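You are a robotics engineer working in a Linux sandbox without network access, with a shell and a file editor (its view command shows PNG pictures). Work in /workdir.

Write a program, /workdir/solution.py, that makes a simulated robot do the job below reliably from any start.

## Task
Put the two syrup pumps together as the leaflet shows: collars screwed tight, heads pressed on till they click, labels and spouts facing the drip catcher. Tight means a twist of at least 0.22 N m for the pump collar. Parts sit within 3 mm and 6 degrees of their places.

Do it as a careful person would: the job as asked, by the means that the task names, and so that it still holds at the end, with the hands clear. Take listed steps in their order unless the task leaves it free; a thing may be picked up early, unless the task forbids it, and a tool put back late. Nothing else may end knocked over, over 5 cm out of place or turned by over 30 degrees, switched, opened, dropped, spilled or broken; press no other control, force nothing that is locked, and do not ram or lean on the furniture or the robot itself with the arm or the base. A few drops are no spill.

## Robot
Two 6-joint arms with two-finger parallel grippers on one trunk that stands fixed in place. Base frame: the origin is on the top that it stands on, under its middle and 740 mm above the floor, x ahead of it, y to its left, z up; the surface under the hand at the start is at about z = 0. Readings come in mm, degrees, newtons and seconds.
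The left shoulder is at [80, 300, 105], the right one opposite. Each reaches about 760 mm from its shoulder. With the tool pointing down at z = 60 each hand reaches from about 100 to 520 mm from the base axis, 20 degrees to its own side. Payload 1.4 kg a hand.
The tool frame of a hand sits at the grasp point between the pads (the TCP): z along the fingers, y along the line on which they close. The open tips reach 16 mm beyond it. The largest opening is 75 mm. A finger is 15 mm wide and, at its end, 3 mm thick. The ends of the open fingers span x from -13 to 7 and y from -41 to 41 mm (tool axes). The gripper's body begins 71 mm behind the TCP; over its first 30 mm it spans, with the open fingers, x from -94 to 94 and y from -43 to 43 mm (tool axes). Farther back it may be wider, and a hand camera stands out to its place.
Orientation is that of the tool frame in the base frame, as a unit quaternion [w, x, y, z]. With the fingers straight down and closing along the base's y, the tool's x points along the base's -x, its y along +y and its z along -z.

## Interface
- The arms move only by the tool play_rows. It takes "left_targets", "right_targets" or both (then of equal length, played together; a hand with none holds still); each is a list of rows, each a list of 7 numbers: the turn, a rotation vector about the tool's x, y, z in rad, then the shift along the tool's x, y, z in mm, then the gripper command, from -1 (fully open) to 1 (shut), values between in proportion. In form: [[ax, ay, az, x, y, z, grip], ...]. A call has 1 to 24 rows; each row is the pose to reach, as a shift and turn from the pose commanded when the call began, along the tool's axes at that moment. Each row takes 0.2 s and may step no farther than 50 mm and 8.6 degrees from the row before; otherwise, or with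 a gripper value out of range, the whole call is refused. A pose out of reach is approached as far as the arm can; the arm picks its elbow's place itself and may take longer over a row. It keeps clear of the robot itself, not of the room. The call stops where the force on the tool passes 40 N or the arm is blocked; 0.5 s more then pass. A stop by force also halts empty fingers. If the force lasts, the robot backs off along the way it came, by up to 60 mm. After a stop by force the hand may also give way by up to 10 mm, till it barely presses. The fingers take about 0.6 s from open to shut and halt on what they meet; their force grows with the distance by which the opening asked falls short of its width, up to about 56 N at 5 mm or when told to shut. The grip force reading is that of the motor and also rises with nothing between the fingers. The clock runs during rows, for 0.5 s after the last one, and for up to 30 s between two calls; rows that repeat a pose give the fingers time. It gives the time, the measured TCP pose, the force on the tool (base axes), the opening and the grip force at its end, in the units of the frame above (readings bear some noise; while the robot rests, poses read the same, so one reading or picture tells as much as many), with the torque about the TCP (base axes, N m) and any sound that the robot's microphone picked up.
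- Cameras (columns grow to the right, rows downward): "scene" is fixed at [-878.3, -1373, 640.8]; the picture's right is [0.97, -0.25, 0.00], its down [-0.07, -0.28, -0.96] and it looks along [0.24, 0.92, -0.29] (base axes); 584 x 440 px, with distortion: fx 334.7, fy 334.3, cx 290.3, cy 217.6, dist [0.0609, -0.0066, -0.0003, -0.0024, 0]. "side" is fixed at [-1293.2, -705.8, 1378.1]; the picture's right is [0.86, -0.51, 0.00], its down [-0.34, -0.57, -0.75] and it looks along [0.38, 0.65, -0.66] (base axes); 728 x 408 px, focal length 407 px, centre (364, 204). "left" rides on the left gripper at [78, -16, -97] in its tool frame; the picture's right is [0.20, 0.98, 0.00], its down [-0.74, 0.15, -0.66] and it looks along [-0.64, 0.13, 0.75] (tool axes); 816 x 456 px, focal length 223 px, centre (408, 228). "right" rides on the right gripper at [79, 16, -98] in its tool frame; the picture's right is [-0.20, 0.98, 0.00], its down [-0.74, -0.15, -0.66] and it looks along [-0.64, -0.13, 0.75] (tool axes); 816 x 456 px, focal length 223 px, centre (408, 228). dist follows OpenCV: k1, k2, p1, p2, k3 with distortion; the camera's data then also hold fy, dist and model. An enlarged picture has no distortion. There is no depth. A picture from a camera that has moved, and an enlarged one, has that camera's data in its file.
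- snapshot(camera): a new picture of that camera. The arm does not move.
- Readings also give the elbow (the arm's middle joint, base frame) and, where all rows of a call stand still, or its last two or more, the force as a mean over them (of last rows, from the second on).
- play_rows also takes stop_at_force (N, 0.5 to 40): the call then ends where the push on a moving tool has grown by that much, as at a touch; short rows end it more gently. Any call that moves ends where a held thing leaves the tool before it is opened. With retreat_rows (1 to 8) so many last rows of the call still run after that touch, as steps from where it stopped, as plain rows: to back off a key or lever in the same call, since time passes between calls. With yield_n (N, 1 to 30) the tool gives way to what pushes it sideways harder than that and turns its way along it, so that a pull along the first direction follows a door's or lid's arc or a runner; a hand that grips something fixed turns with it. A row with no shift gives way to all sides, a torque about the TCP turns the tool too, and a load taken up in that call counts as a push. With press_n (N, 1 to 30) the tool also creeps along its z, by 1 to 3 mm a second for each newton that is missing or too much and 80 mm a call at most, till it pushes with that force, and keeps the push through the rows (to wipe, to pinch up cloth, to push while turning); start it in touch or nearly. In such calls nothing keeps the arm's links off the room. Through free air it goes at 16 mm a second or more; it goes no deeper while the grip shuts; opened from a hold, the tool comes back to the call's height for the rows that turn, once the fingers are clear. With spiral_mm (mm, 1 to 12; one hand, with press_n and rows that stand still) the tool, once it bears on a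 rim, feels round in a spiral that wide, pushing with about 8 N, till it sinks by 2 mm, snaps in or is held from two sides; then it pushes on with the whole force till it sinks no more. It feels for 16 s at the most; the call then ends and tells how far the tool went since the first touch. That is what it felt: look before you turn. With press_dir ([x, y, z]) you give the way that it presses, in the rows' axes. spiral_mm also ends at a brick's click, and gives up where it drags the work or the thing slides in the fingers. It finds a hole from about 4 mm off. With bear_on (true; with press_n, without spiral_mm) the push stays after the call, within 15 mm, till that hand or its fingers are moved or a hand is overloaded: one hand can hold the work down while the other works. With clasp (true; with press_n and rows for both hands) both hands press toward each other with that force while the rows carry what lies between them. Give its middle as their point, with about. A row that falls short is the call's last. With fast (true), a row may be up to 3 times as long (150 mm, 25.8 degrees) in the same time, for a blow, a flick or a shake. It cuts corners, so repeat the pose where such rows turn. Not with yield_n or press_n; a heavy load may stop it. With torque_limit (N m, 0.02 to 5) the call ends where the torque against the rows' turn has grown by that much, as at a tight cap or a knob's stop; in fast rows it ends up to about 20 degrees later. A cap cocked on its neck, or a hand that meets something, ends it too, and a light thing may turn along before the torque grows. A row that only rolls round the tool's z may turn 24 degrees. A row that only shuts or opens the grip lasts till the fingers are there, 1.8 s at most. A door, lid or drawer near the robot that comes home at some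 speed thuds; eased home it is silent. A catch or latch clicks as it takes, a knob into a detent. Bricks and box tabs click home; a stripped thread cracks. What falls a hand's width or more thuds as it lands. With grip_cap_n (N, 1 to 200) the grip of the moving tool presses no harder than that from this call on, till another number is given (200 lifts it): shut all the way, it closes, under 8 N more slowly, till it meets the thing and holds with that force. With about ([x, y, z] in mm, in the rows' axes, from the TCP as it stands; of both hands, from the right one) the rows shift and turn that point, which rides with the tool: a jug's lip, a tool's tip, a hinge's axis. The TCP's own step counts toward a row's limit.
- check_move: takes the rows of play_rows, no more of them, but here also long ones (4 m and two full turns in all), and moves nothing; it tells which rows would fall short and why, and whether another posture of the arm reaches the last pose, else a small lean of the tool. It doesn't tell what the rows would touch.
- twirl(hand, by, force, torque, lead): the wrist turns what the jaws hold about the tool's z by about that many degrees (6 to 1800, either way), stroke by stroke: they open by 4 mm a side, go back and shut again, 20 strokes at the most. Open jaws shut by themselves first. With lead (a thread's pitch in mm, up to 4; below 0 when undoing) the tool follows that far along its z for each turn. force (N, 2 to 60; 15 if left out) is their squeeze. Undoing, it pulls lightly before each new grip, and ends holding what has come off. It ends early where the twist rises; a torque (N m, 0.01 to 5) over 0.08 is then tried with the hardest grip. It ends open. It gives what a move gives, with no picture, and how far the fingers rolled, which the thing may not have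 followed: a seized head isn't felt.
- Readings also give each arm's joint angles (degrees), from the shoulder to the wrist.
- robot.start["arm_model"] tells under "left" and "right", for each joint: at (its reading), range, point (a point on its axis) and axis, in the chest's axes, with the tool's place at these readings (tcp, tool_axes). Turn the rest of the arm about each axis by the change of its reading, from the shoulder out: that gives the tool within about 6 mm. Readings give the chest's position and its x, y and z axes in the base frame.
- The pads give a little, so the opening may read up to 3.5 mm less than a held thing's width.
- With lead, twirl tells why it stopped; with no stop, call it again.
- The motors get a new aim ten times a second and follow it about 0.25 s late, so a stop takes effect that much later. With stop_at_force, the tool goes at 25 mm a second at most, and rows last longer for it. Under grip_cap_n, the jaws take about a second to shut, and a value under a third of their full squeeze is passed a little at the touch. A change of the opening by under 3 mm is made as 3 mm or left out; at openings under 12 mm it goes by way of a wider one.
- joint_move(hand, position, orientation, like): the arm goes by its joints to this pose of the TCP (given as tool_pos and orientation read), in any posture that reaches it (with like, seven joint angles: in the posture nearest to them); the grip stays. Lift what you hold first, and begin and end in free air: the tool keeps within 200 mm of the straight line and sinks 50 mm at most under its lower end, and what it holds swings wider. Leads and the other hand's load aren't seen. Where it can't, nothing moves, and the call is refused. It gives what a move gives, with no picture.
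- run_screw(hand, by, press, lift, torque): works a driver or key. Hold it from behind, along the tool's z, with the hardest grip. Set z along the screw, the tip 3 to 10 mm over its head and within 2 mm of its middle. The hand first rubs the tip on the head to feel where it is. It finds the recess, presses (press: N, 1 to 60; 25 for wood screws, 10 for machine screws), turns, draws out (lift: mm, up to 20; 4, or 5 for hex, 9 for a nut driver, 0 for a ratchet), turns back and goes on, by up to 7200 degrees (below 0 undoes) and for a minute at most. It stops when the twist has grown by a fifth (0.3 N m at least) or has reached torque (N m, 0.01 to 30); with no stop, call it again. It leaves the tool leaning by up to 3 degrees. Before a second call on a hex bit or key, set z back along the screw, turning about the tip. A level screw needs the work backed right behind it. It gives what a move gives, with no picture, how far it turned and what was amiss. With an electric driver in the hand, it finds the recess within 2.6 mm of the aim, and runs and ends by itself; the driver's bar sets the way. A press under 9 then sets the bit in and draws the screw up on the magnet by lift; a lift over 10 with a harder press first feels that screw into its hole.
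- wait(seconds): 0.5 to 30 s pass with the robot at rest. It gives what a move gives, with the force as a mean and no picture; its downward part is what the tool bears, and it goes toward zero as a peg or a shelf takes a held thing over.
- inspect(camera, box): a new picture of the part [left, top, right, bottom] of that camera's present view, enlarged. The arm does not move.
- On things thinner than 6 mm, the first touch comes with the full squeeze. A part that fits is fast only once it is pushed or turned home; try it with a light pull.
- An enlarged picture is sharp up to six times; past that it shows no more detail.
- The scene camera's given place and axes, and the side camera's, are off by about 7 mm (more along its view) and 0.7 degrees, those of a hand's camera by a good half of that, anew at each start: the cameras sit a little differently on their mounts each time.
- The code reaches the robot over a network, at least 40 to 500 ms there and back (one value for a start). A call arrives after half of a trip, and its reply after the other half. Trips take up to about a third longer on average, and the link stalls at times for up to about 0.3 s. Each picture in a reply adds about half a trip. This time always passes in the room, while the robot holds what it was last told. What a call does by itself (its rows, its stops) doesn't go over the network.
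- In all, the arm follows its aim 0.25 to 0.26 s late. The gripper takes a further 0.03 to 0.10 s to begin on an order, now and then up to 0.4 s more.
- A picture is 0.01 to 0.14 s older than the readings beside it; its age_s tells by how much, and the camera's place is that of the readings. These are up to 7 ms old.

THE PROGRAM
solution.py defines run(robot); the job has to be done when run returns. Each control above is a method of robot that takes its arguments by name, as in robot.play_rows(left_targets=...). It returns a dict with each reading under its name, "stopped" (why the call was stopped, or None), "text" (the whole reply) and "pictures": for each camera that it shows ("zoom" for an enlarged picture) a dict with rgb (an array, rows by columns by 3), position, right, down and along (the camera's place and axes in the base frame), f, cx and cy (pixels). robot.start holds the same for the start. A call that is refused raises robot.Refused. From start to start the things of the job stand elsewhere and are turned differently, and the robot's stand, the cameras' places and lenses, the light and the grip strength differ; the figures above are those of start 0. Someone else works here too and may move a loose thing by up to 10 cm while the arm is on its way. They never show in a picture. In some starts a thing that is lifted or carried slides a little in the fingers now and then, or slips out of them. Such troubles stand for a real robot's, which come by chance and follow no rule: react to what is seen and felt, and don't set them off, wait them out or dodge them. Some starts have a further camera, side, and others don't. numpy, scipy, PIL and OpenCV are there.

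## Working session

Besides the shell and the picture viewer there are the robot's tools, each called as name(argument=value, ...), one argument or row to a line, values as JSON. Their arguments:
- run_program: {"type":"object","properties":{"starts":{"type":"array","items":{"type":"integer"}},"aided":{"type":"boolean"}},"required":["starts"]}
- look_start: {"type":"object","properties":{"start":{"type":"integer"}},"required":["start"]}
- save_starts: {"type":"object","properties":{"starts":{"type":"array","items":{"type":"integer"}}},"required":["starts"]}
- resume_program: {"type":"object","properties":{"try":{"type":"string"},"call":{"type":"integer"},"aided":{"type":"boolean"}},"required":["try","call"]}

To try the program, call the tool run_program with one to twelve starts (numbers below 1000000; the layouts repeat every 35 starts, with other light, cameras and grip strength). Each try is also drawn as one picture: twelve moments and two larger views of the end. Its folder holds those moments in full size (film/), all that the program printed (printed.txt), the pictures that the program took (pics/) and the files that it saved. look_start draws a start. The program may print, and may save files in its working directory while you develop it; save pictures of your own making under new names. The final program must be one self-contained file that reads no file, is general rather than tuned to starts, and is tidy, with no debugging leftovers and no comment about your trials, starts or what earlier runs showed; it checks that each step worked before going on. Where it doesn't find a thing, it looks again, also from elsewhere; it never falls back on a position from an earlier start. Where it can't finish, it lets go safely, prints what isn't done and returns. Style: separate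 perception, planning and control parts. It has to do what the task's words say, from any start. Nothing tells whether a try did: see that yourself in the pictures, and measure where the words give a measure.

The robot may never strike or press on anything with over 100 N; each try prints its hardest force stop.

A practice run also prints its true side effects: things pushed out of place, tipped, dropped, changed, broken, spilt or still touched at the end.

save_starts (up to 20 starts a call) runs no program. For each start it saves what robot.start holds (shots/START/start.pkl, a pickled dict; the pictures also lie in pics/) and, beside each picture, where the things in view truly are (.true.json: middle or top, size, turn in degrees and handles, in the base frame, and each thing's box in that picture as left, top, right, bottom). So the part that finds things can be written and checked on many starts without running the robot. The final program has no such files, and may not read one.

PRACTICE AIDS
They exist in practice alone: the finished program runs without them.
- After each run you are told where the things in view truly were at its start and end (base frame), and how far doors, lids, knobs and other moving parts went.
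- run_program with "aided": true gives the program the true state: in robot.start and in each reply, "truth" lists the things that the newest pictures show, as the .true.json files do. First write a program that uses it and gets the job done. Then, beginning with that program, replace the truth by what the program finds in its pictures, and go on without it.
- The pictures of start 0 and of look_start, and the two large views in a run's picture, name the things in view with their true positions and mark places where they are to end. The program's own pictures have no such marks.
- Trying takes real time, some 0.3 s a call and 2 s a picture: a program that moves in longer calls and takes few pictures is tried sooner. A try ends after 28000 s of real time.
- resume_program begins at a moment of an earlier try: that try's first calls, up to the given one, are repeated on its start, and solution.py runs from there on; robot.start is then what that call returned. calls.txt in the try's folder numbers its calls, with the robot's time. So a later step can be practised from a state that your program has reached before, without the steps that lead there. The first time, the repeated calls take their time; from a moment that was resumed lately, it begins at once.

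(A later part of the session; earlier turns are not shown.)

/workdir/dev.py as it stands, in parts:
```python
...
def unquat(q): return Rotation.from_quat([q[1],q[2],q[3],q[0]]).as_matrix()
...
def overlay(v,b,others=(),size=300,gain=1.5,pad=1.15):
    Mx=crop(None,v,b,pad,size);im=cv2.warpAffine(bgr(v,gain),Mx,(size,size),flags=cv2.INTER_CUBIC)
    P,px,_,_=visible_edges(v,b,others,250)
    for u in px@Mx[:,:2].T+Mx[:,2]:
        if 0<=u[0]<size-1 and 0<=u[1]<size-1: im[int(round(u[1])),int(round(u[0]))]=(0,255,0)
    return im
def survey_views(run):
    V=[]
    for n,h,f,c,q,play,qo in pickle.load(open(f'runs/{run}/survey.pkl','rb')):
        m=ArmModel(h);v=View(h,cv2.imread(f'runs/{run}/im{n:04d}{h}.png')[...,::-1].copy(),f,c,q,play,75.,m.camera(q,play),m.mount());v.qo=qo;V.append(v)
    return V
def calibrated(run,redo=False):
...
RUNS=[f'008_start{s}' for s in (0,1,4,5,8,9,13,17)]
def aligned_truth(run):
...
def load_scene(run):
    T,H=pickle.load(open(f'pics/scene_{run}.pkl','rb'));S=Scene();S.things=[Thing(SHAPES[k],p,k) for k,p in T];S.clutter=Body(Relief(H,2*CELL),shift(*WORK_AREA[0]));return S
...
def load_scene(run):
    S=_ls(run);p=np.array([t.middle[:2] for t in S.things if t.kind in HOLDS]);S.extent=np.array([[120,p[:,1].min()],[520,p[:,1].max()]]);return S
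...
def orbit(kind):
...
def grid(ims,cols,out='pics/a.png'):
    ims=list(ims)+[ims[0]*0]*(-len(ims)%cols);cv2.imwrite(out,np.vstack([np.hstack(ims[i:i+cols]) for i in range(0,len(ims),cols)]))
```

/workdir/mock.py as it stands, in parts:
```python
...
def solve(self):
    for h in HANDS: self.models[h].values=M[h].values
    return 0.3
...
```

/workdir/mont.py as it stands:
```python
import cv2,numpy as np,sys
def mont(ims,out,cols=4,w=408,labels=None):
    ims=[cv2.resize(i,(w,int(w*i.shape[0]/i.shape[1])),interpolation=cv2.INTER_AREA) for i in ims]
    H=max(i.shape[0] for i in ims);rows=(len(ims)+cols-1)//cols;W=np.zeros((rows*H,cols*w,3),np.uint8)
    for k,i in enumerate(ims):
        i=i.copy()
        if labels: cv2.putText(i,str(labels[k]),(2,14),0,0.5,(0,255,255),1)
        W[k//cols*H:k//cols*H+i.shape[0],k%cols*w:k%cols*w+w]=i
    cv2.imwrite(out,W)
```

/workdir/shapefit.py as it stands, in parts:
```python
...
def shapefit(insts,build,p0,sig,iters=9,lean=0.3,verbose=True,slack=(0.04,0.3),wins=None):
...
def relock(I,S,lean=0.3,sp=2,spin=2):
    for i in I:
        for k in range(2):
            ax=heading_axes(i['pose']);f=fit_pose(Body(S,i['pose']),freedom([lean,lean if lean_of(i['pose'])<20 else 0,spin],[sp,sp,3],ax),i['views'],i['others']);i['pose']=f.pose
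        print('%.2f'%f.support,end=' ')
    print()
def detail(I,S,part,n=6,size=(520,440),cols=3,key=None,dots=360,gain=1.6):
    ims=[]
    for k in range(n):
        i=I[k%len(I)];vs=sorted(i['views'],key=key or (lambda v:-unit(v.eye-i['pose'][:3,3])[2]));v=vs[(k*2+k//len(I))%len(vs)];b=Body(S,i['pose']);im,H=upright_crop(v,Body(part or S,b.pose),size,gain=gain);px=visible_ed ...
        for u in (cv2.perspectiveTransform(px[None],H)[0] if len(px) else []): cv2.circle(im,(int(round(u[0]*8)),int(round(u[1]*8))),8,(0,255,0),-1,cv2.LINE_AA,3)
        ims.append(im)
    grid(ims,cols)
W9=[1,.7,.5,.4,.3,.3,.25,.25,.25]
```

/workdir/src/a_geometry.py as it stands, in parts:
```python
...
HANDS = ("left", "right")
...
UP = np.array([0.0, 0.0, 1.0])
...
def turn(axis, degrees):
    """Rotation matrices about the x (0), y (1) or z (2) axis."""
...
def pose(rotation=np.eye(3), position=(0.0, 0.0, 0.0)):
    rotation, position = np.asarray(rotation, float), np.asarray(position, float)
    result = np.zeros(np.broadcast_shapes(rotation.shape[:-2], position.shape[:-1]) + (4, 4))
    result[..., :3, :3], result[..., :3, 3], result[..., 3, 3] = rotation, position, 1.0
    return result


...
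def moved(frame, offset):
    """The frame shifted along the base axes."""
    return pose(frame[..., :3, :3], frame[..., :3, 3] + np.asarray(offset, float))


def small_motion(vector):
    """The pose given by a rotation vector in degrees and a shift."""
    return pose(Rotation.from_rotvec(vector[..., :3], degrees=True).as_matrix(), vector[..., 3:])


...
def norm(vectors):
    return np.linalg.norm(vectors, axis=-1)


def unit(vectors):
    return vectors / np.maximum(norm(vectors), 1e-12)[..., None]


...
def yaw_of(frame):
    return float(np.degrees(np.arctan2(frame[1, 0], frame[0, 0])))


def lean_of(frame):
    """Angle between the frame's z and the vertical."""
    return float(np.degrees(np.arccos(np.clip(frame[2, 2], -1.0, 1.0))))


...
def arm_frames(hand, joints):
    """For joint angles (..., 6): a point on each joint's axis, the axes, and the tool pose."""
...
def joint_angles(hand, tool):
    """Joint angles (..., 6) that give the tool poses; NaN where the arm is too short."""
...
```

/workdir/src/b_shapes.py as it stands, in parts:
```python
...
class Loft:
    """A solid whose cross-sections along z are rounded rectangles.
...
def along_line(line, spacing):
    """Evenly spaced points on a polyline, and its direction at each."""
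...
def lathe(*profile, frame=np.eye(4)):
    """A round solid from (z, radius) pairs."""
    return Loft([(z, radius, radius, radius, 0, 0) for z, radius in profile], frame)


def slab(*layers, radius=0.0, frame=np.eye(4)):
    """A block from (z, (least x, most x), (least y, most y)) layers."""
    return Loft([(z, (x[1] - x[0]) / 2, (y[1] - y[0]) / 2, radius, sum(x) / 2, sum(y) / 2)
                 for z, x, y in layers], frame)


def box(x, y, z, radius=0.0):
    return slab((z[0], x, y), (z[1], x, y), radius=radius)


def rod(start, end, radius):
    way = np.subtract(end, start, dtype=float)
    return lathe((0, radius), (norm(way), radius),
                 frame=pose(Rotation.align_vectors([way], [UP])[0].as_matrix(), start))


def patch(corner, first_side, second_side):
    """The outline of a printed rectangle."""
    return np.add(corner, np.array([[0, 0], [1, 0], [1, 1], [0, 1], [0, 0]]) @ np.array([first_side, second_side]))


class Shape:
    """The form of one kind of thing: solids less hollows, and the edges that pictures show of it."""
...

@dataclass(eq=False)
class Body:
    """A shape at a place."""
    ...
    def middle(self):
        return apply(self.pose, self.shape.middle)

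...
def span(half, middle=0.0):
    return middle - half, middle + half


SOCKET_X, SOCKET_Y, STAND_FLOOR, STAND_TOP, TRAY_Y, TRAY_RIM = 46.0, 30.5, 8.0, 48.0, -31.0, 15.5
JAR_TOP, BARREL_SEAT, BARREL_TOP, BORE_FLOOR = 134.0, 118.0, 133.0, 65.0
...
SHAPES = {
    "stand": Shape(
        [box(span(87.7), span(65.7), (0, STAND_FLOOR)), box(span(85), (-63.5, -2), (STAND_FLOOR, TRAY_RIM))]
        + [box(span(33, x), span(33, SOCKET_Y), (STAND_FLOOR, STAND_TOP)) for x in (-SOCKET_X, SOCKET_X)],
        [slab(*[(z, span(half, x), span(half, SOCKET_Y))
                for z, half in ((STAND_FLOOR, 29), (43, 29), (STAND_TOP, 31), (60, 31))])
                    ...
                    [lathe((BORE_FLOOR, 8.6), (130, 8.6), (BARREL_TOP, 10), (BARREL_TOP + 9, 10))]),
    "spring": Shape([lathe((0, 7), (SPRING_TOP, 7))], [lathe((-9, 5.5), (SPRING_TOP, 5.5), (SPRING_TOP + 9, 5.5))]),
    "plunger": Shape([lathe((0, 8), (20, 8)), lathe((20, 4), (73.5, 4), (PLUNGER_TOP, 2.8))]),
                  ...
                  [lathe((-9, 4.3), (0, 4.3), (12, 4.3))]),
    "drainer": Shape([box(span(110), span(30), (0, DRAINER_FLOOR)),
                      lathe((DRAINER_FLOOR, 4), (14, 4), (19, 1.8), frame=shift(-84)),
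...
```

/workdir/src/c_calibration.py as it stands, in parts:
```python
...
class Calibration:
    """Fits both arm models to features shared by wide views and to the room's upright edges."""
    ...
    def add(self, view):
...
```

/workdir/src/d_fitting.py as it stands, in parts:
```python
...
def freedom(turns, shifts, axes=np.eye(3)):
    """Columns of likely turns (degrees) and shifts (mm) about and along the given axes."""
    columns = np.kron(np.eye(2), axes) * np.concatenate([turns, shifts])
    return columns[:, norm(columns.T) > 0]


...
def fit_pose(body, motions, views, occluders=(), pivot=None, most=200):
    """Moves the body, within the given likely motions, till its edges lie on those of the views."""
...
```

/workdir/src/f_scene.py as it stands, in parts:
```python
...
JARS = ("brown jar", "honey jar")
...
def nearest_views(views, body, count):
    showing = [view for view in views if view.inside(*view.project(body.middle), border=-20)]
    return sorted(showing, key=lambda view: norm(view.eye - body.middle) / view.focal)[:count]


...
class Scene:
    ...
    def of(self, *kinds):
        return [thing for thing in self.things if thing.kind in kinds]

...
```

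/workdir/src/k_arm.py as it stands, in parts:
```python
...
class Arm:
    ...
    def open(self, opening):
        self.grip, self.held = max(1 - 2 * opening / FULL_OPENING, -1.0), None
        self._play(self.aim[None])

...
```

View /workdir/pics/a.png

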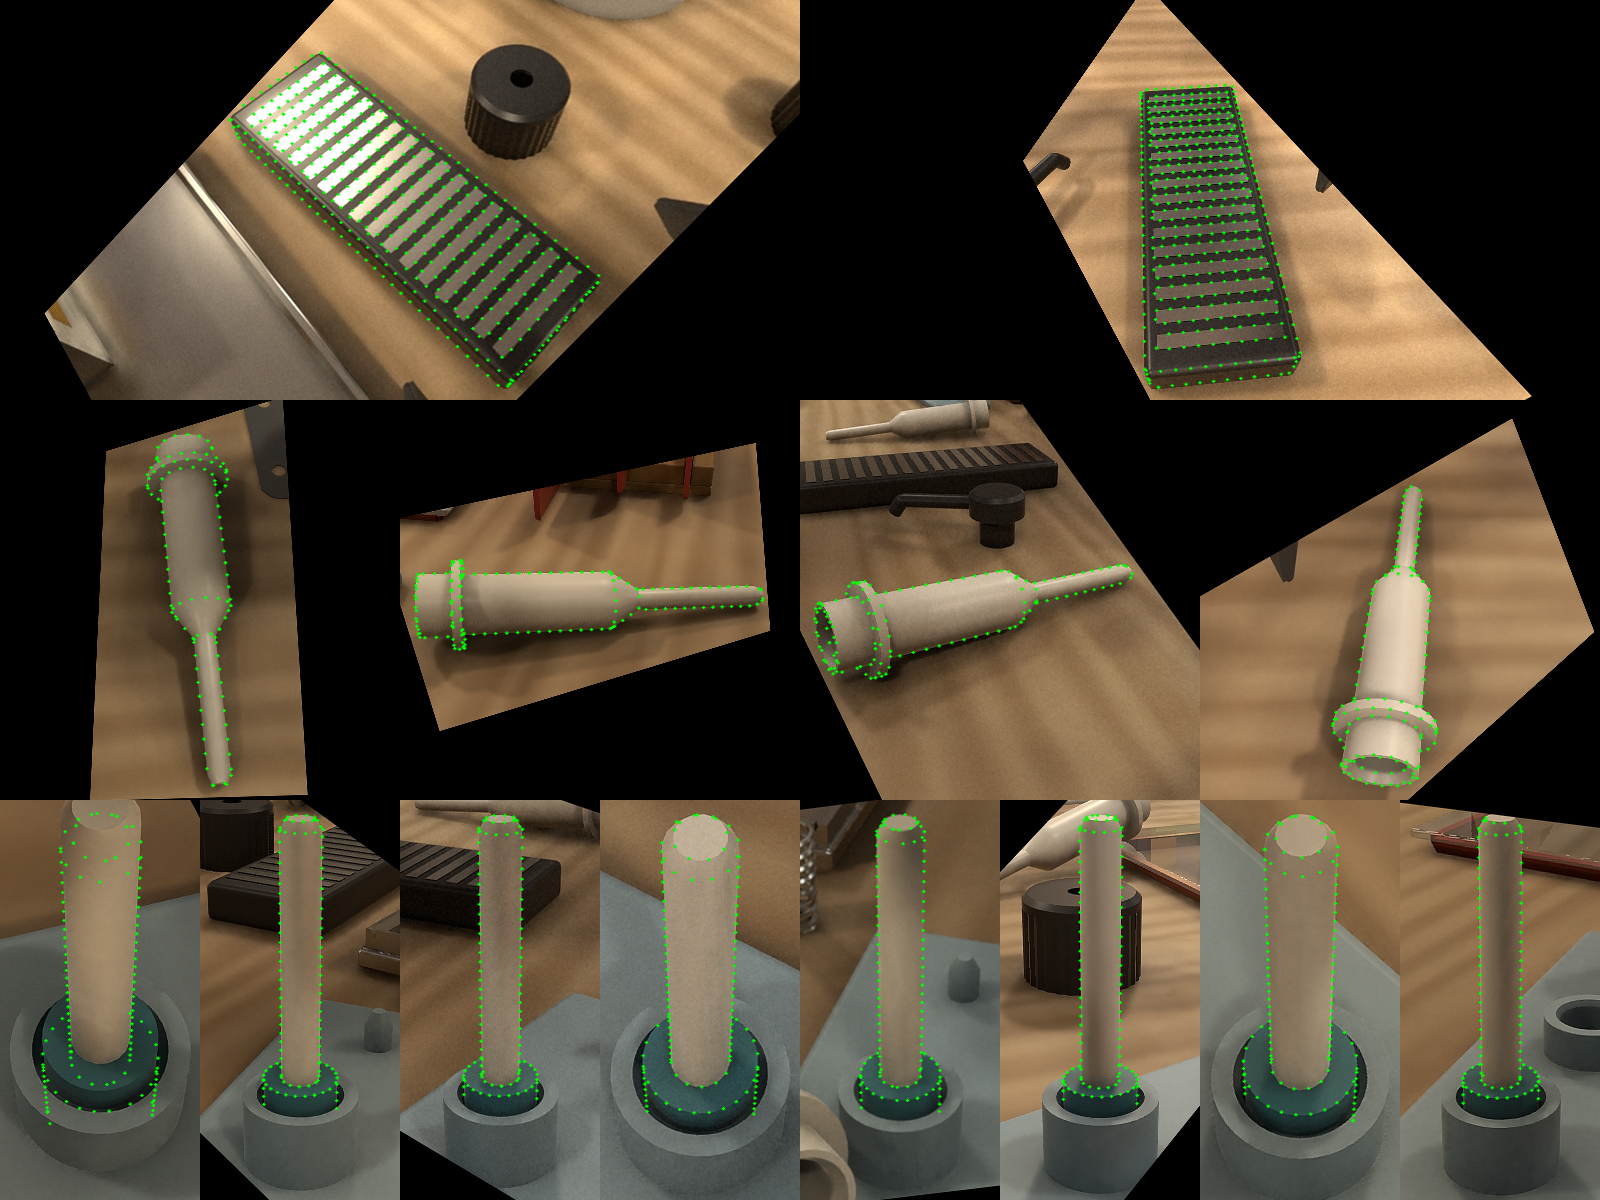

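```bash
cd /workdir && export OMP_NUM_THREADS=1 && cat > t.py <<'P'
exec(open('shapefit.py').read())
out=[]
I=orbit('collar')
def collar(r,z0,zc,rt,rh): return Shape([lathe((z0,r),(zc,r),(31,rt))],[lathe((-9,17),(0,17),(27,17)),lathe((20,rh),(31,rh),(40,rh))])
relock(I,SHAPES['collar'],spin=0);S=shapefit(I,collar,dict(r=21,z0=0,zc=29,rt=19,rh=4.8),{},iters=10,wins=[1.5]+W9,slack=(0,.25));relock(I,S,spin=0);detail(I,S,None,4,(400,400),4,dots=120,gain=2.5);out.append(cv2.imread('pics/a.png'))
I=orbit('head')
def head(rs,z1,r,zc,rt,a,by,bz,r1,cy,cz,r2): return Shape([lathe((0,rs),(z1,rs)),lathe((z1,r),(zc,r),(27,rt)),rod((0,0,a),(0,by,bz),r1),rod((0,by,bz),(0,cy,cz),r2)])
relock(I,SHAPES['head']);S=shapefit(I,head,dict(rs=9,z1=15,r=14,zc=25,rt=12,a=21,by=-49,bz=19,r1=3.5,cy=-55,cz=12,r2=3.3),{},iters=10,wins=[1.5]+W9,slack=(0,.25));relock(I,S);detail(I,S,None,4,(400,400),4,dots=160,gain=2.5);out.append(cv2.imread('pics/a.png'))
I=orbit('spring');S=SHAPES['spring'];relock(I,S,spin=0);detail(I,S,None,5,(320,400),5,dots=60,gain=1.4);out.append(cv2.imread('pics/a.png'))
cv2.imwrite('pics/a.png',np.vstack(out))
P
time python3 t.py
```

```text
0.55 0.41 0.41 0.58 0.53 0.60 
r=21.08±0.01 z0=0.14±0.02 zc=28.95±0.02 rt=19.10±0.01 rh=4.93±0.01 | rms 0.074 W 1366 slack 0.40 z [ 3.79  5.14  4.28  4.39 -1.19  0.48] lean [0.1  0.61 0.22 0.04 0.07 0.16]
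0.71 0.68 0.64 0.87 0.85 0.81 
0.49 0.38 0.46 0.47 0.51 0.50 
rs=9.11±0.02 z1=14.92±0.03 r=14.09±0.01 zc=24.99±0.02 rt=12.08±0.01 a=20.63±0.04 by=-49.99±0.04 bz=18.02±0.04 r1=3.56±0.01 cy=-55.39±0.04 cz=11.02±0.05 r2=3.58±0.01 | rms 0.076 W 1410 slack 0.44 z [ 2.86 -3.39  4.46  4.68  0.55  6.58] lean [0.27 0.18 0.02 0.06 0.09 0.08]
0.74 0.69 0.85 0.83 0.78 0.81 
0.53 0.50 0.64 0.57 0.54 0.62 
real	0m34.285s
user	0m32.823s
sys	0m0.679s
```

View /workdir/pics/a.png

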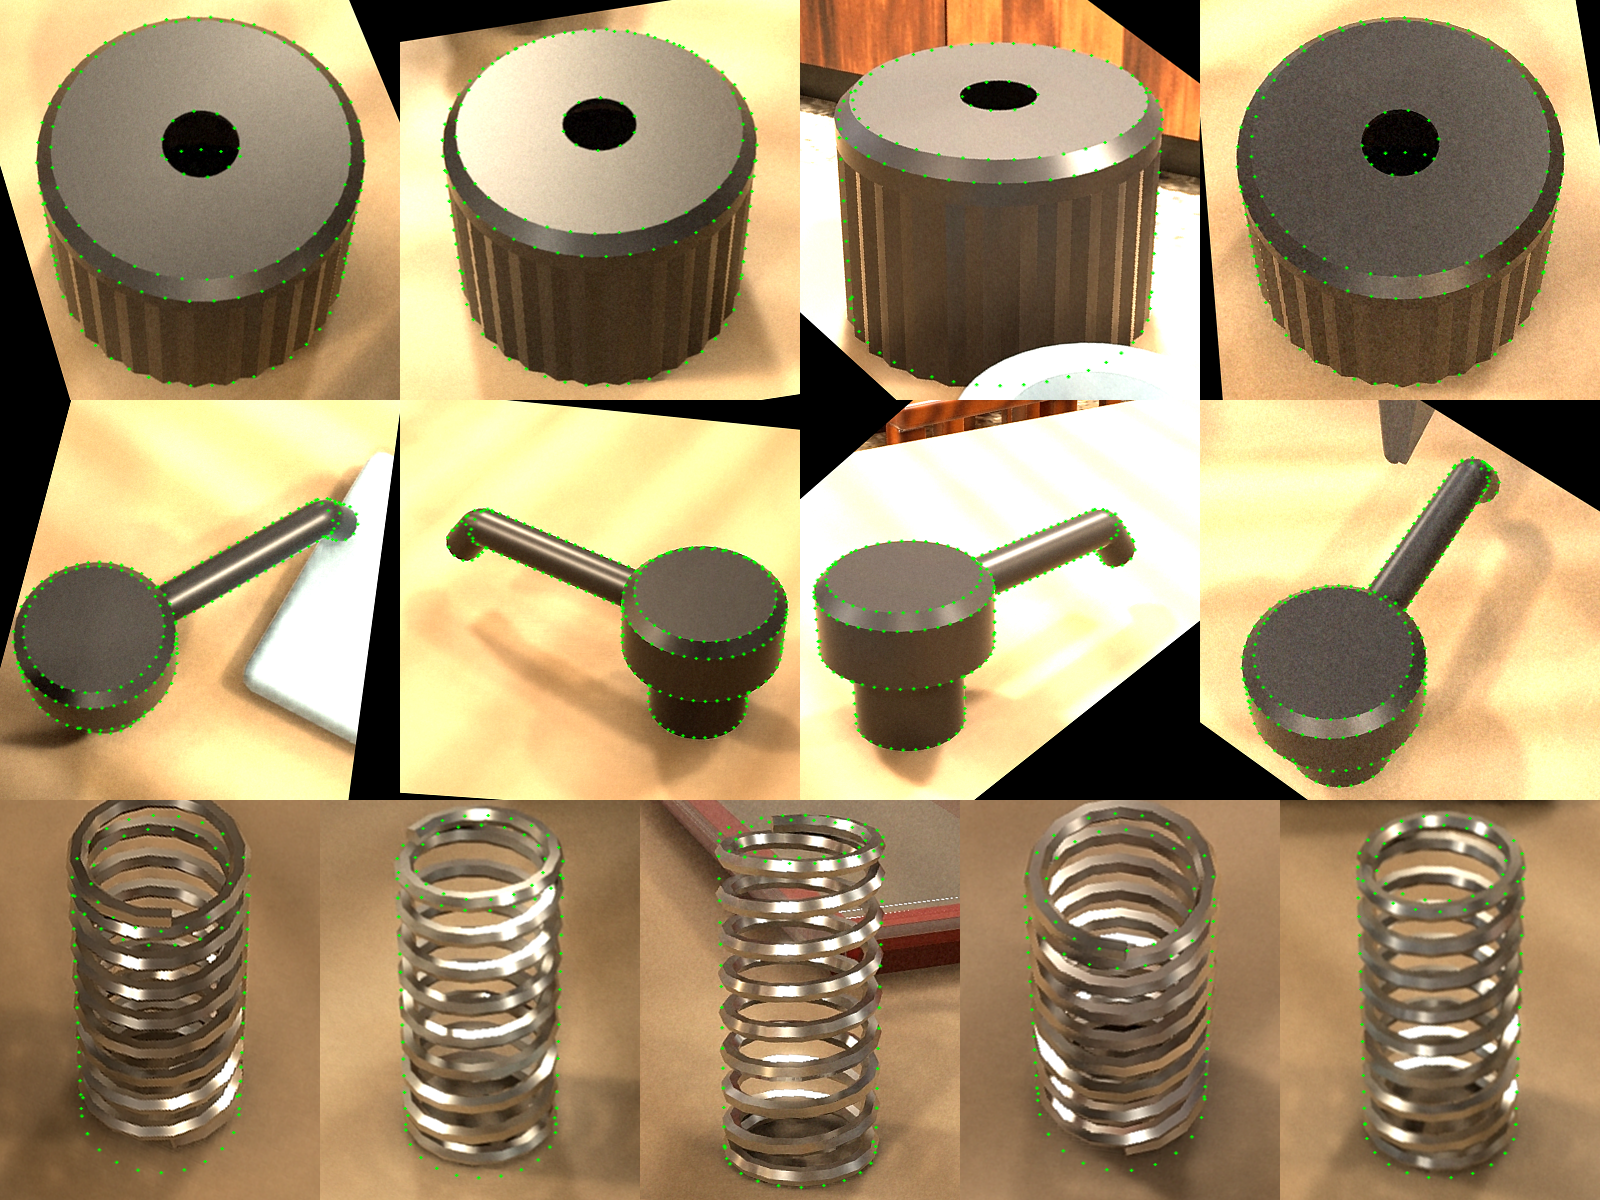

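```bash
cd /workdir && export OMP_NUM_THREADS=1 && python3 - <<'P'
s=open('src/b_shapes.py').read()
a=s.index("SOCKET_X, SOCKET_Y, STAND_FLOOR");b=s.index('    "drainer": Shape(')
s=s[:a]+'''SOCKET_X, SOCKET_Y, STAND_FLOOR, STAND_TOP, TRAY_Y, TRAY_RIM = 46.0, 30.1, 8.0, 48.0, -31.7, 15.0
JAR_TOP, BARREL_SEAT, BARREL_TOP, BORE_FLOOR = 134.0, 118.0, 133.0, 65.0
SPRING_TOP, PLUNGER_TOP, COLLAR_TOP, HEAD_TOP, CATCHER_TOP = 30.0, 75.0, 31.0, 27.0, 17.0
DRAINER_FLOOR, DRAINER_SOCKET_X = 8.0, -28.0
LABEL = patch((-20, -28, 58), (40, 0, 0), (0, 0, 34))
TRAY_WALL = ((STAND_FLOOR, 4), (10.5, 4), (TRAY_RIM, 2))

JAR = Shape([Loft([(1, 27.9, 27.9, 9.1, 0, 0), (111, 27.9, 27.9, 9.1, 0, 0), (119, 25.6, 25.6, 9.1, 0, 0)]),
             lathe((119, 16.3), (JAR_TOP, 16.3))],
            [lathe((5, 11.7), (131, 11.7), (JAR_TOP, 13.75), (JAR_TOP + 9, 13.75))])
SHAPES = {
    "stand": Shape(
        [box(span(87.3), span(65.4), (0, 7), radius=1.5),
         slab(*[(z, span(85.2), (-64.2, wall - 64.2)) for z, wall in TRAY_WALL]),
         slab(*[(z, (-85.2, wall - 85.2), (-64.2, -3)) for z, wall in TRAY_WALL]),
         slab(*[(z, (85.2 - wall, 85.2), (-64.2, -3)) for z, wall in TRAY_WALL])]
        + [box(span(33, x), span(33, SOCKET_Y), (STAND_FLOOR, STAND_TOP)) for x in (-SOCKET_X, SOCKET_X)],
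        [slab(*[(z, span(half, x), span(half, SOCKET_Y))
                for z, half in ((STAND_FLOOR, 28.8), (43, 28.8), (STAND_TOP, 31.2), (60, 31.2))])
         for x in (-SOCKET_X, SOCKET_X)],
        [patch((x - 23, SOCKET_Y - 33, 28.8), (46, 0, 0), (0, 0, 12)) for x in (-SOCKET_X, SOCKET_X)]),
    "catcher": Shape([box(span(79.3), span(26.5), (0, 16.4), radius=2)],
                     marks=[np.array([[x - 2.6, y, 16.7], [x + 2.6, y, 16.7]])
                            for x in np.linspace(-69.4, 69.4, 16) for y in (-22.3, 22.3)]
                     + [np.array([[x, -22, 16.7], [x, 22, 16.7]]) for x in (-72, 72)]),
    "brown jar": JAR,
    "honey jar": JAR,
    "barrel": Shape([lathe((0, 2.8), (3, 4), (52, 4), (63, 11.05), (BARREL_SEAT, 11.05)),
                     lathe((BARREL_SEAT, 16.2), (121, 16.2)), lathe((121, 11.5), (BARREL_TOP, 11.5))],
                    [lathe((BORE_FLOOR, 8.25), (130.3, 8.25), (BARREL_TOP, 10.05), (BARREL_TOP + 9, 10.05))]),
    "spring": Coil(7.0, SPRING_TOP, 7, 0.7),
    "plunger": Shape([lathe((0, 7.9), (19.4, 7.9)), lathe((19.4, 4.05), (73.1, 4.05), (PLUNGER_TOP, 2.8))]),
    "collar": Shape([lathe((0, 21), (29, 21), (COLLAR_TOP, 19.05))],
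                    [lathe((-9, 17), (0, 17), (27, 17)), lathe((20, 4.9), (COLLAR_TOP, 4.9), (40, 4.9))]),
    "head": Shape([lathe((0, 9.05), (15, 9.05)), lathe((15, 14.05), (25, 14.05), (HEAD_TOP, 12.05)),
                   rod((0, 0, 20.6), (0, -49.9, 18), 3.55), rod((0, -49.9, 18), (0, -55.3, 11), 3.55)],
                  [lathe((-9, 4.3), (0, 4.3), (12, 4.3))]),
'''+s[b:]
s=s.replace('''@dataclass(eq=False)
class Body:''','''class Coil(Shape):
    """A spring: it takes the room of a tube, but hides nothing, and near pictures show its wire."""

    def __init__(self, radius, length, turns, wire):
        bore = radius - 2 * wire
        super().__init__([lathe((0, radius), (length, radius))], [lathe((-9, bore), (length, bore), (length + 9, bore))])
        share = np.linspace(0, 1, 200)
        helix = turn(2, 360 * turns * share)[:, :, 0] * (radius - wire) + np.outer(wire + share * (length - 2 * wire), UP)
        self.wire, self.helix = wire, along_line(helix, 1.0)

    def blocks(self, points, eye, margin):
        return np.zeros(len(points), bool)

    def edges(self, eye, spacing):
        if spacing > 1.5 * self.wire:
            return super().edges(eye, spacing)
        points, ways = self.helix
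        across = 0.9 * self.wire * unit(np.cross(ways, eye - points))
        return np.vstack([points + across, points - across]), np.vstack([ways, ways])


@dataclass(eq=False)
class Body:''')
open('src/b_shapes.py','w').write(s)
P
cat > t.py <<'P'
exec(open('shapefit.py').read())
I=orbit('spring')
for turns in(-7,6,6.5,7,7.5,8):
    S=Coil(7,30,turns,.7);r=[]
    for i in I:
        fs=[fit_pose(Body(S,i['pose']@pose(turn(2,a))),freedom([.3,.3,0],[1.5,1.5,2.5]),i['views'][:1],i['others']) for a in(0,120,240)];r.append(max(f.support for f in fs))
    print(turns,np.array(r))
P
time python3 t.py
```

```text
-7 [0.63 0.59 0.66 0.6  0.56 0.61]
6 [0.64 0.6  0.69 0.6  0.57 0.62]
6.5 [0.63 0.58 0.68 0.59 0.57 0.62]
7 [0.65 0.58 0.68 0.58 0.57 0.6 ]
7.5 [0.71 0.6  0.69 0.61 0.57 0.63]
8 [0.69 0.61 0.7  0.6  0.59 0.63]
real	0m5.568s
user	0m5.202s
sys	0m0.230s
```

```bash
cd /workdir && export OMP_NUM_THREADS=1 && python3 - <<'P'
s=open('src/b_shapes.py').read()
a=s.index("class Coil(Shape):");b=s.index("@dataclass(eq=False)\nclass Body")
s=s[:a]+s[b:]
s=s.replace('Coil(7.0, SPRING_TOP, 7, 0.7)','Shape([lathe((0, 7), (SPRING_TOP, 7))], [lathe((-9, 5.5), (SPRING_TOP, 5.5), (SPRING_TOP + 9, 5.5))])')
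open('src/b_shapes.py','w').write(s)
P
cat > t.py <<'P'
exec(open('shapefit.py').read())
I=orbit('spring');rg=np.random.default_rng(1)
mk=lambda r,a,b,ri:Shape([lathe((a,r),(b,r))],[lathe((-9,ri),(b,ri),(b+9,ri))])
relock(I,mk(6.8,1,29,5.6),spin=0)
S=shapefit(I,lambda r,a,b,ri:mk(r,a,b,ri),dict(r=6.8,a=1,b=29,ri=5.6),{},iters=8,wins=[1.5,1,1,.7,.7,.5,.5,.5],slack=(0,.3))
for i in I:
    for v,c in zip(i['views'],i['cams']): v.camera=c
for S in (SHAPES['spring'],S,mk(6.8,1.5,28.5,5.6),mk(6.6,1,29,5.6)):
  for hz in(1,2.5):
    E=[]
    for i in I:
        for v in i['views']:
            T=moved(i['pose'],rg.normal(size=3)*(2,2,hz));f=fit_pose(Body(S,T),freedom([.3,.3,0],[2.5,2.5,hz]),[v],i['others']);d=f.pose[:3,3]-i['pose'][:3,3];a=unit((i['pose'][:3,3]-v.eye)*(1,1,0))
            E.append([d@a,d@np.cross(UP,a),d[2],f.support])
    E=np.array(E);print(hz,'mean',E.mean(0),'sd',E.std(0),'max',np.abs(E).max(0))
P
time python3 t.py
```

```text
0.56 0.53 0.66 0.63 0.57 0.64 
r=6.76±0.01 a=1.07±0.61 b=28.93±0.61 ri=5.85±0.01 | rms 0.203 W 1204 slack 0.23 z [-1.3   1.31  3.46  3.98 -0.2  -2.39] lean [0.56 1.65 0.71 0.98 0.68 0.99]
1 mean [ 0.76 -0.04 -0.48  0.64] sd [1.45 0.8  0.67 0.08] max [3.94 4.07 1.7  0.74]
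2.5 mean [ 1.57 -0.07 -1.11  0.64] sd [1.47 0.78 1.64 0.07] max [5.06 4.07 6.34 0.73]
1 mean [ 0.73 -0.05 -0.39  0.64] sd [1.48 0.77 0.98 0.07] max [4.48 3.91 3.71 0.74]
2.5 mean [-0.15 -0.06 -0.16  0.64] sd [1.54 0.77 1.93 0.07] max [3.68 4.   5.38 0.74]
1 mean [ 0.15 -0.06  0.17  0.65] sd [1.54 0.8  0.81 0.07] max [4.27 4.01 2.34 0.75]
2.5 mean [ 0.62 -0.07 -0.64  0.64] sd [1.51 0.78 2.43 0.08] max [4.61 4.04 6.85 0.78]
1 mean [ 0.34 -0.01  0.01  0.64] sd [2.02 0.81 1.13 0.06] max [6.52 4.09 2.41 0.75]
2.5 mean [-0.47  0.19 -0.47  0.63] sd [1.73 1.3  2.17 0.1 ] max [4.25 5.95 6.32 0.74]
real	0m13.039s
user	0m12.431s
sys	0m0.360s
```

```bash
cd /workdir && export OMP_NUM_THREADS=1 && sed -i 's/"spring": Shape(\[lathe((0, 7), (SPRING_TOP, 7))\], .*/"spring": Shape([lathe((0, 6.8), (29, 6.8))], [lathe((-9, 5.7), (29, 5.7), (38, 5.7))]),/' src/b_shapes.py && cat tfind.py && (python3 tfind.py 0 4 > /tmp/f1.txt & python3 tfind.py 4 8 > /tmp/f2.txt; wait; cat /tmp/f1.txt /tmp/f2.txt)
```

```text
exec(open('dev.py').read())
for run in (RUNS[int(sys.argv[1]):int(sys.argv[2])]):
    V,M=calibrated(run);G,B=aligned_truth(run);t=time.time();S=Scene();S.take_stock(V);s='%s %.0fs '%(run,time.time()-t)
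    pickle.dump(([(t.kind,t.pose) for t in S.things],S.clutter.shape.heights),open(f'pics/scene_{run}.pkl','wb'))
    for k,l in LOOKS.items():
        s+=' |'+k[:5]
        for b in S.of(k):
            c=[o for kk,o in B if kk==k and norm(o.middle-b.middle)<12]
            s+=' %.1f'%norm(c[0].middle-b.middle) if c else ' (%d,%d,%d)'%(*b.middle[:2],yaw_of(b.pose))
            if c and k in ('stand','head'): s+='/%.0f'%wrap(yaw_of(b.pose)-yaw_of(c[0].pose))
            if k in JARS and c:
                v=label_votes(b,V,S.others(b));i=int(round(wrap(yaw_of(c[0].pose)-yaw_of(b.pose))/90))%4
                s+=' ['+' '.join('%.1f:%.1f'%(x[0],x[1]/(x[0]+1e-6)) for x in np.roll(v,-i,0))+']'
        s+=' MISSING'*(l.count-len(S.of(k)))
    print(s,flush=True)
008_start0 78s  |leafl (535,237,-90) (527,-767,-92) |brown 1.3 [0.0:0.0 1.0:0.0 0.8:0.0 3.5:0.0] |honey 0.6 [4.1:0.8 0.1:0.0 0.0:0.0 4.9:0.0] |drain 4.0 1.4 |stand 1.1/0 |catch 0.6 |barre 2.1 2.9 |plung 1.5 0.9 |colla 1.5 0.7 |head 0.6/0 1.5/-0 |sprin 1.8 1.4
008_start1 43s  |leafl (559,179,-85) (603,-791,-91) |brown 1.2 [1.0:0.9 2.0:0.0 3.0:0.0 2.0:0.0] |honey 1.6 [0.0:0.0 4.0:0.0 2.4:0.0 1.0:0.0] |drain 0.8 0.5 |stand 0.6/-0 |catch 0.0 |barre 1.8 1.6 |plung 1.1 7.9 |colla 0.4 0.9 |head 0.4/-0 0.4/-1 |sprin 1.5 2.0
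008_start4 46s  |leafl (611,-466,-90) (619,590,-88) |brown 1.4 [0.0:0.0 0.3:0.3 4.2:0.3 4.5:0.0] |honey 1.3 [0.0:0.0 2.7:0.0 6.8:0.0 2.0:0.0] |drain 1.9 1.0 |stand 0.8/-0 |catch 0.7 |barre 0.7 2.3 |plung 0.5 1.5 |colla 1.3 2.1 |head 1.4/0 1.1/-0 |sprin 2.3 1.0
008_start5 43s  |leafl (597,286,-91) (587,-670,-90) |brown 2.8 [0.0:0.0 3.4:0.0 2.8:0.0 1.0:0.0] |honey 1.8 [1.4:0.9 0.0:0.0 2.5:0.0 3.7:0.0] |drain 2.3 2.1 |stand 2.1/-0 |catch 2.5 |barre 1.8 2.8 |plung 1.9 2.2 |colla 1.8 1.2 |head 2.7/-0 2.4/-0 |sprin 2.1 2.9
008_start8 47s  |leafl (608,383,-90) (589,-669,-90) |brown 1.3 [2.0:1.0 5.3:0.0 4.4:0.0 0.0:0.0] |honey 1.3 [0.0:0.0 2.8:0.0 5.0:0.0 1.4:0.0] |drain 1.1 0.8 |stand 0.7/-1 |catch 0.2 |barre 0.7 1.7 |plung 0.8 0.6 |colla 0.6 0.8 |head 0.8/0 0.6/-1 |sprin 2.4 1.2
008_start9 47s  |leafl (593,175,-90) (595,331,-90) |brown 0.8 [0.0:0.0 1.0:0.0 0.8:0.1 3.1:0.0] |honey 3.8 [3.2:1.0 7.4:0.0 3.7:0.0 0.0:0.0] |drain 3.5 1.9 |stand 1.6/-1 |catch 2.9 |barre 2.2 4.3 |plung 3.7 2.7 |colla 2.9 2.2 |head 1.7/-0 3.5/1 |sprin 3.4 4.8
008_start13 45s  |leafl (610,160,-89) (731,-742,-179) |brown 2.4 [1.6:1.0 2.7:0.0 3.3:0.0 0.0:0.0] |honey 1.9 [1.0:0.9 0.0:0.0 3.3:0.0 3.2:0.0] |drain 1.1 0.7 |stand 1.3/-0 |catch 0.9 |barre 2.1 1.8 |plung 1.4 1.9 |colla 1.1 1.9 |head 1.4/0 1.3/-0 |sprin 1.7 2.0
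008_start17 42s  |leafl (587,-672,-91) (606,374,-90) |brown 0.5 [1.5:1.0 4.0:0.0 0.8:0.0 0.8:0.0] |honey 2.1 [0.9:0.8 1.0:0.0 3.2:0.0 0.3:0.0] |drain 1.6 (196,373,114) |stand 1.0/0 |catch 0.5 |barre 1.6 1.1 |plung 0.6 0.7 |colla 0.3 1.0 |head 1.2/0 0.7/-0 |sprin 1.1 2.1
```

```bash
cd /workdir && export OMP_NUM_THREADS=1 && cat > t.py <<'P'
exec(open('dev.py').read())
for run in('008_start17','008_start1'):
    G,B=aligned_truth(run);S=load_scene(run);V,M=calibrated(run)
    for k in('drainer','plunger'):
        print(run,k,'true',[(b.middle.round(),round(yaw_of(b.pose))) for kk,b in B if kk==k],'found',[(b.middle.round(),round(yaw_of(b.pose))) for b in S.of(k)])
run='008_start17';G,B=aligned_truth(run);S=load_scene(run);V,M=calibrated(run)
d=S.of('drainer')[1];grid([overlay(v,d,size=400) for v in nearest_views(V,d,4)],4)
P
time python3 t.py
```

```text
008_start17 drainer true [(array([273., -68.,  25.]), -90)] found [(array([272., -69.,  24.]), -91), (array([196., 373.,  25.]), 114)]
008_start17 plunger true [(array([209., 348.,  47.]), -66), (array([272., -40.,  47.]), -90)] found [(array([208., 348.,  47.]), 0), (array([273., -40.,  47.]), -91)]
008_start1 drainer true [(array([ 295., -272.,   25.]), -90), (array([304., 244.,  25.]), -85)] found [(array([ 294., -272.,   26.]), -90), (array([303., 244.,  24.]), 95)]
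008_start1 plunger true [(array([306., 216.,  47.]), -85), (array([ 295., -244.,   47.]), -90)] found [(array([306., 217.,  48.]), 95), (array([ 294., -245.,   39.]), 0)]
real	0m1.764s
user	0m1.377s
sys	0m0.157s
```

View /workdir/pics/a.png

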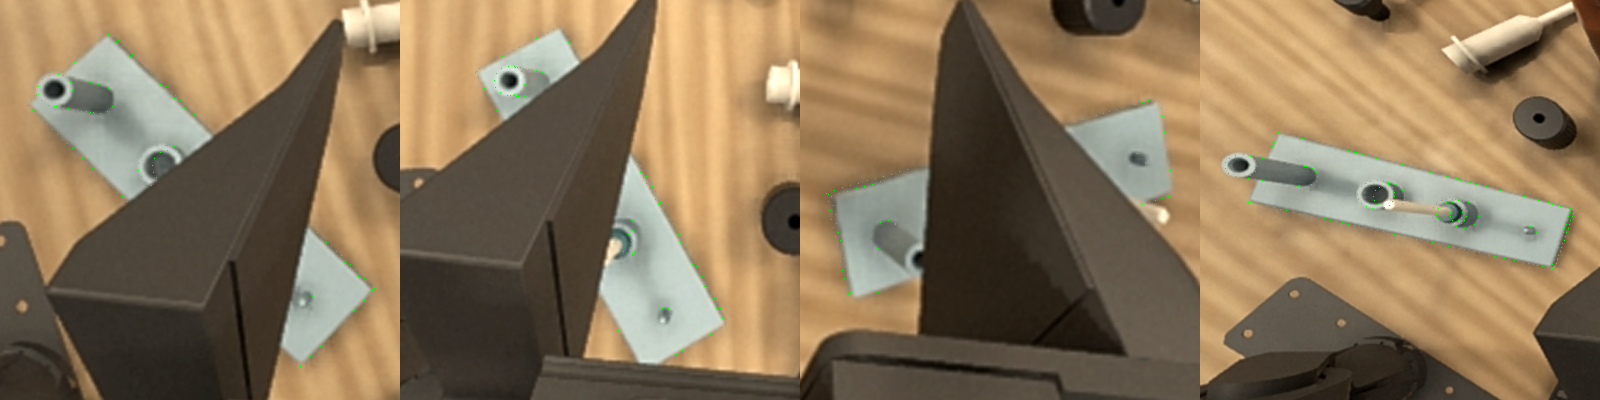

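```bash
cd /workdir && export OMP_NUM_THREADS=1 && cat > t.py <<'P'
exec(open('dev.py').read())
def table(c):
    pts=[]
    for i,j,ra,rb in c.pairs:
        A,B=c.views[i].camera,c.views[j].camera;a,b=ra@A[:3,:3].T,rb@B[:3,:3].T;base=B[:3,3]-A[:3,3];n=np.cross(a,b)
        t=(np.cross(base,b)*n).sum(1)/(n**2).sum(1);P=A[:3,3]+t[:,None]*a;ok=(norm(n)>0.25)&(np.abs(unit(n)@base)<1.5);pts.append(P[ok])
    P=np.vstack(pts);return P[(P[:,0]>0)&(P[:,0]<600)&(np.abs(P[:,1])<600)&(np.abs(P[:,2])<12)]
R=RUNS[int(sys.argv[1])::2]
for run in R:
    V=survey_views(run);c=Calibration()
    for v in V: c.add(v)
    c.solve();P=table(c);S=load_scene(run)
    F=np.array([t.pose[:3,3] for t in S.of('collar','head','catcher','stand','drainer',*JARS) if lean_of(t.pose)<5]);co=np.linalg.lstsq(np.c_[np.ones(len(F)),(F[:,0]-300)/200,F[:,1]/300],F[:,2],rcond=None)[0]
    print(run,len(P),'feat z',np.percentile(P[:,2],[10,25,50,75,90]),'feet',np.percentile(F[:,2],[10,50,90]),'plane',co)
P
python3 t.py 0 > /tmp/f1.txt & python3 t.py 1 > /tmp/f2.txt; wait; cat /tmp/f1.txt /tmp/f2.txt
```

```text
008_start0 142 feat z [-6.3  -4.65 -0.7   2.7   6.18] feet [1.83 3.12 4.04] plane [ 2.6  -0.04  1.79]
008_start4 91 feat z [-5.57 -2.14  0.11  5.05  8.01] feet [-2.64 -1.71 -1.06] plane [-2.44 -0.04  0.46]
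008_start8 148 feat z [-2.04 -0.08  2.36  5.6   8.72] feet [1.64 2.36 2.94] plane [ 2.26 -0.03  0.  ]
008_start13 112 feat z [-5.32 -3.87 -1.81  1.37  4.22] feet [-1.88 -1.06  0.18] plane [-0.52 -0.54 -1.2 ]
008_start1 94 feat z [-2.59  1.19  3.94  6.65  9.73] feet [1.12 1.65 2.16] plane [ 1.61 -0.07 -0.4 ]
008_start5 103 feat z [-1.11  2.14  4.08  8.48 10.9 ] feet [1.51 2.04 2.74] plane [ 1.97 -0.14  0.22]
008_start9 81 feat z [-1.48  1.35  4.16  8.13 10.09] feet [2.89 3.83 4.59] plane [ 3.69  0.42 -0.53]
008_start17 127 feat z [-4.37 -0.2   2.07  5.1   8.39] feet [0.82 1.7  2.11] plane [ 1.44 -0.12  0.16]
```

```bash
cd /workdir && export OMP_NUM_THREADS=1 && cat > t.py <<'P'
exec(open('dev.py').read())
rd=lambda r,h:pose(unquat(r[h+'_orientation']),r[h+'_tool_pos'])
for run in ('010_start0','010_start5','012_start0','013_start9'):
    L=pickle.load(open(f'runs/{run}/log.pkl','rb'));cmd={h:rd(L[0][3],h) for h in HANDS};X=[];Y=[];D=[];last={h:joint_angles(h,cmd[h]) for h in HANDS}
    for n,name,kw,r in L[1:]:
        for h in HANDS:
            if h+'_targets' in kw:
                row=np.array(kw[h+'_targets'][-1]);cmd[h]=cmd[h]@small_motion(np.r_[np.degrees(row[:3]),row[3:6]]);T=rd(r,h)
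                if r['stopped'] or 'reach' in r['text']: cmd[h]=T;continue
                q=joint_angles(h,T);P,A,_=arm_frames(h,q);J=np.c_[np.cross(A,T[:3,3]-P)/1000,A]
                X.append(joint_angles(h,cmd[h])-q);Y.append(J@np.r_[r[h+'_wrist_force'],r[h+'_wrist_torque']]);D.append(q-last[h]);last[h]=q
    X,Y,D=map(np.array,(X,Y,D));ok=np.isfinite(X).all(1)&(np.abs(X).max(1)<4);X,Y,D=X[ok],Y[ok],D[ok]
    print(run,len(X),'k Nm/deg',np.array([np.polyfit(X[:,j],Y[:,j],1)[0] for j in range(6)]),'corr',np.array([np.corrcoef(X[:,j],Y[:,j])[0,1] for j in range(6)]))
    print('   lag fwd',np.array([np.median(X[D[:,j]>.3,j]) for j in range(6)]),'back',np.array([np.median(X[D[:,j]<-.3,j]) for j in range(6)]),'sd',np.array([np.std(X[D[:,j]>.3,j]) for j in range(6)]))
    print('   tau fwd',np.array([np.median(Y[D[:,j]>.3,j]) for j in range(6)]),'back',np.array([np.median(Y[D[:,j]<-.3,j]) for j in range(6)]),'res',np.array([np.std(Y[:,j]-np.polyval(np.polyfit(X[:,j],Y[:,j],1),X[:,j])) for j in range(6)]))
P
python3 t.py
```

```text
010_start0 162 k Nm/deg [-0.11 -0.25 -1.22  0.09 -0.01 -0.04] corr [-0.14 -0.15 -0.38  0.04 -0.04 -0.1 ]
   lag fwd [0.25 0.25 0.17 0.03 0.23 0.24] back [-0.09 -0.19 -0.15 -0.24 -0.11 -0.07] sd [0.18 0.27 0.3  0.36 0.39 0.25]
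   tau fwd [-0.13 -0.05 -0.61  0.14  0.01  0.03] back [ 0.17  0.07  0.7  -0.23 -0.02  0.01] res [0.35 0.56 1.02 0.72 0.15 0.1 ]
010_start5 153 k Nm/deg [-0.06 -0.02 -1.21  0.42  0.   -0.04] corr [-0.06 -0.01 -0.44  0.2   0.01 -0.1 ]
   lag fwd [ 0.14  0.09  0.45 -0.    0.15  0.17] back [-0.16 -0.34 -0.11 -0.39 -0.31 -0.21] sd [0.21 0.2  0.23 0.27 0.2  0.24]
   tau fwd [-0.19  0.01 -0.38  0.18  0.04 -0.05] back [ 0.1  -0.01  0.75 -0.17 -0.02  0.04] res [0.33 0.52 0.95 0.67 0.14 0.1 ]
012_start0 87 k Nm/deg [-0.26  0.68 -1.9   0.99  0.03 -0.06] corr [-0.14  0.3  -0.53  0.27  0.05 -0.26]
   lag fwd [ 0.07 -0.06  0.05  0.09  0.12  0.06] back [-0.01 -0.19 -0.24  0.07 -0.04  0.03] sd [0.1  0.31 0.33 0.24 0.14 0.2 ]
   tau fwd [-0.13  0.08 -0.5   0.38  0.03 -0.02] back [ 0.07 -0.36  0.87 -0.   -0.02  0.02] res [0.22 0.51 0.91 0.69 0.09 0.04]
013_start9 114 k Nm/deg [-0.04  0.16 -0.57  0.29  0.02 -0.07] corr [-0.04  0.16 -0.37  0.25  0.06 -0.24]
   lag fwd [0.16 0.36 0.3  0.17 0.3  0.13] back [-0.15 -0.04 -0.24 -0.23 -0.35 -0.26] sd [0.28 0.34 0.44 0.49 0.47 0.32]
   tau fwd [-0.12  0.16 -0.47  0.39  0.   -0.06] back [ 0.16 -0.15  0.79 -0.13 -0.06  0.06] res [0.42 0.41 0.88 0.57 0.15 0.12]
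```

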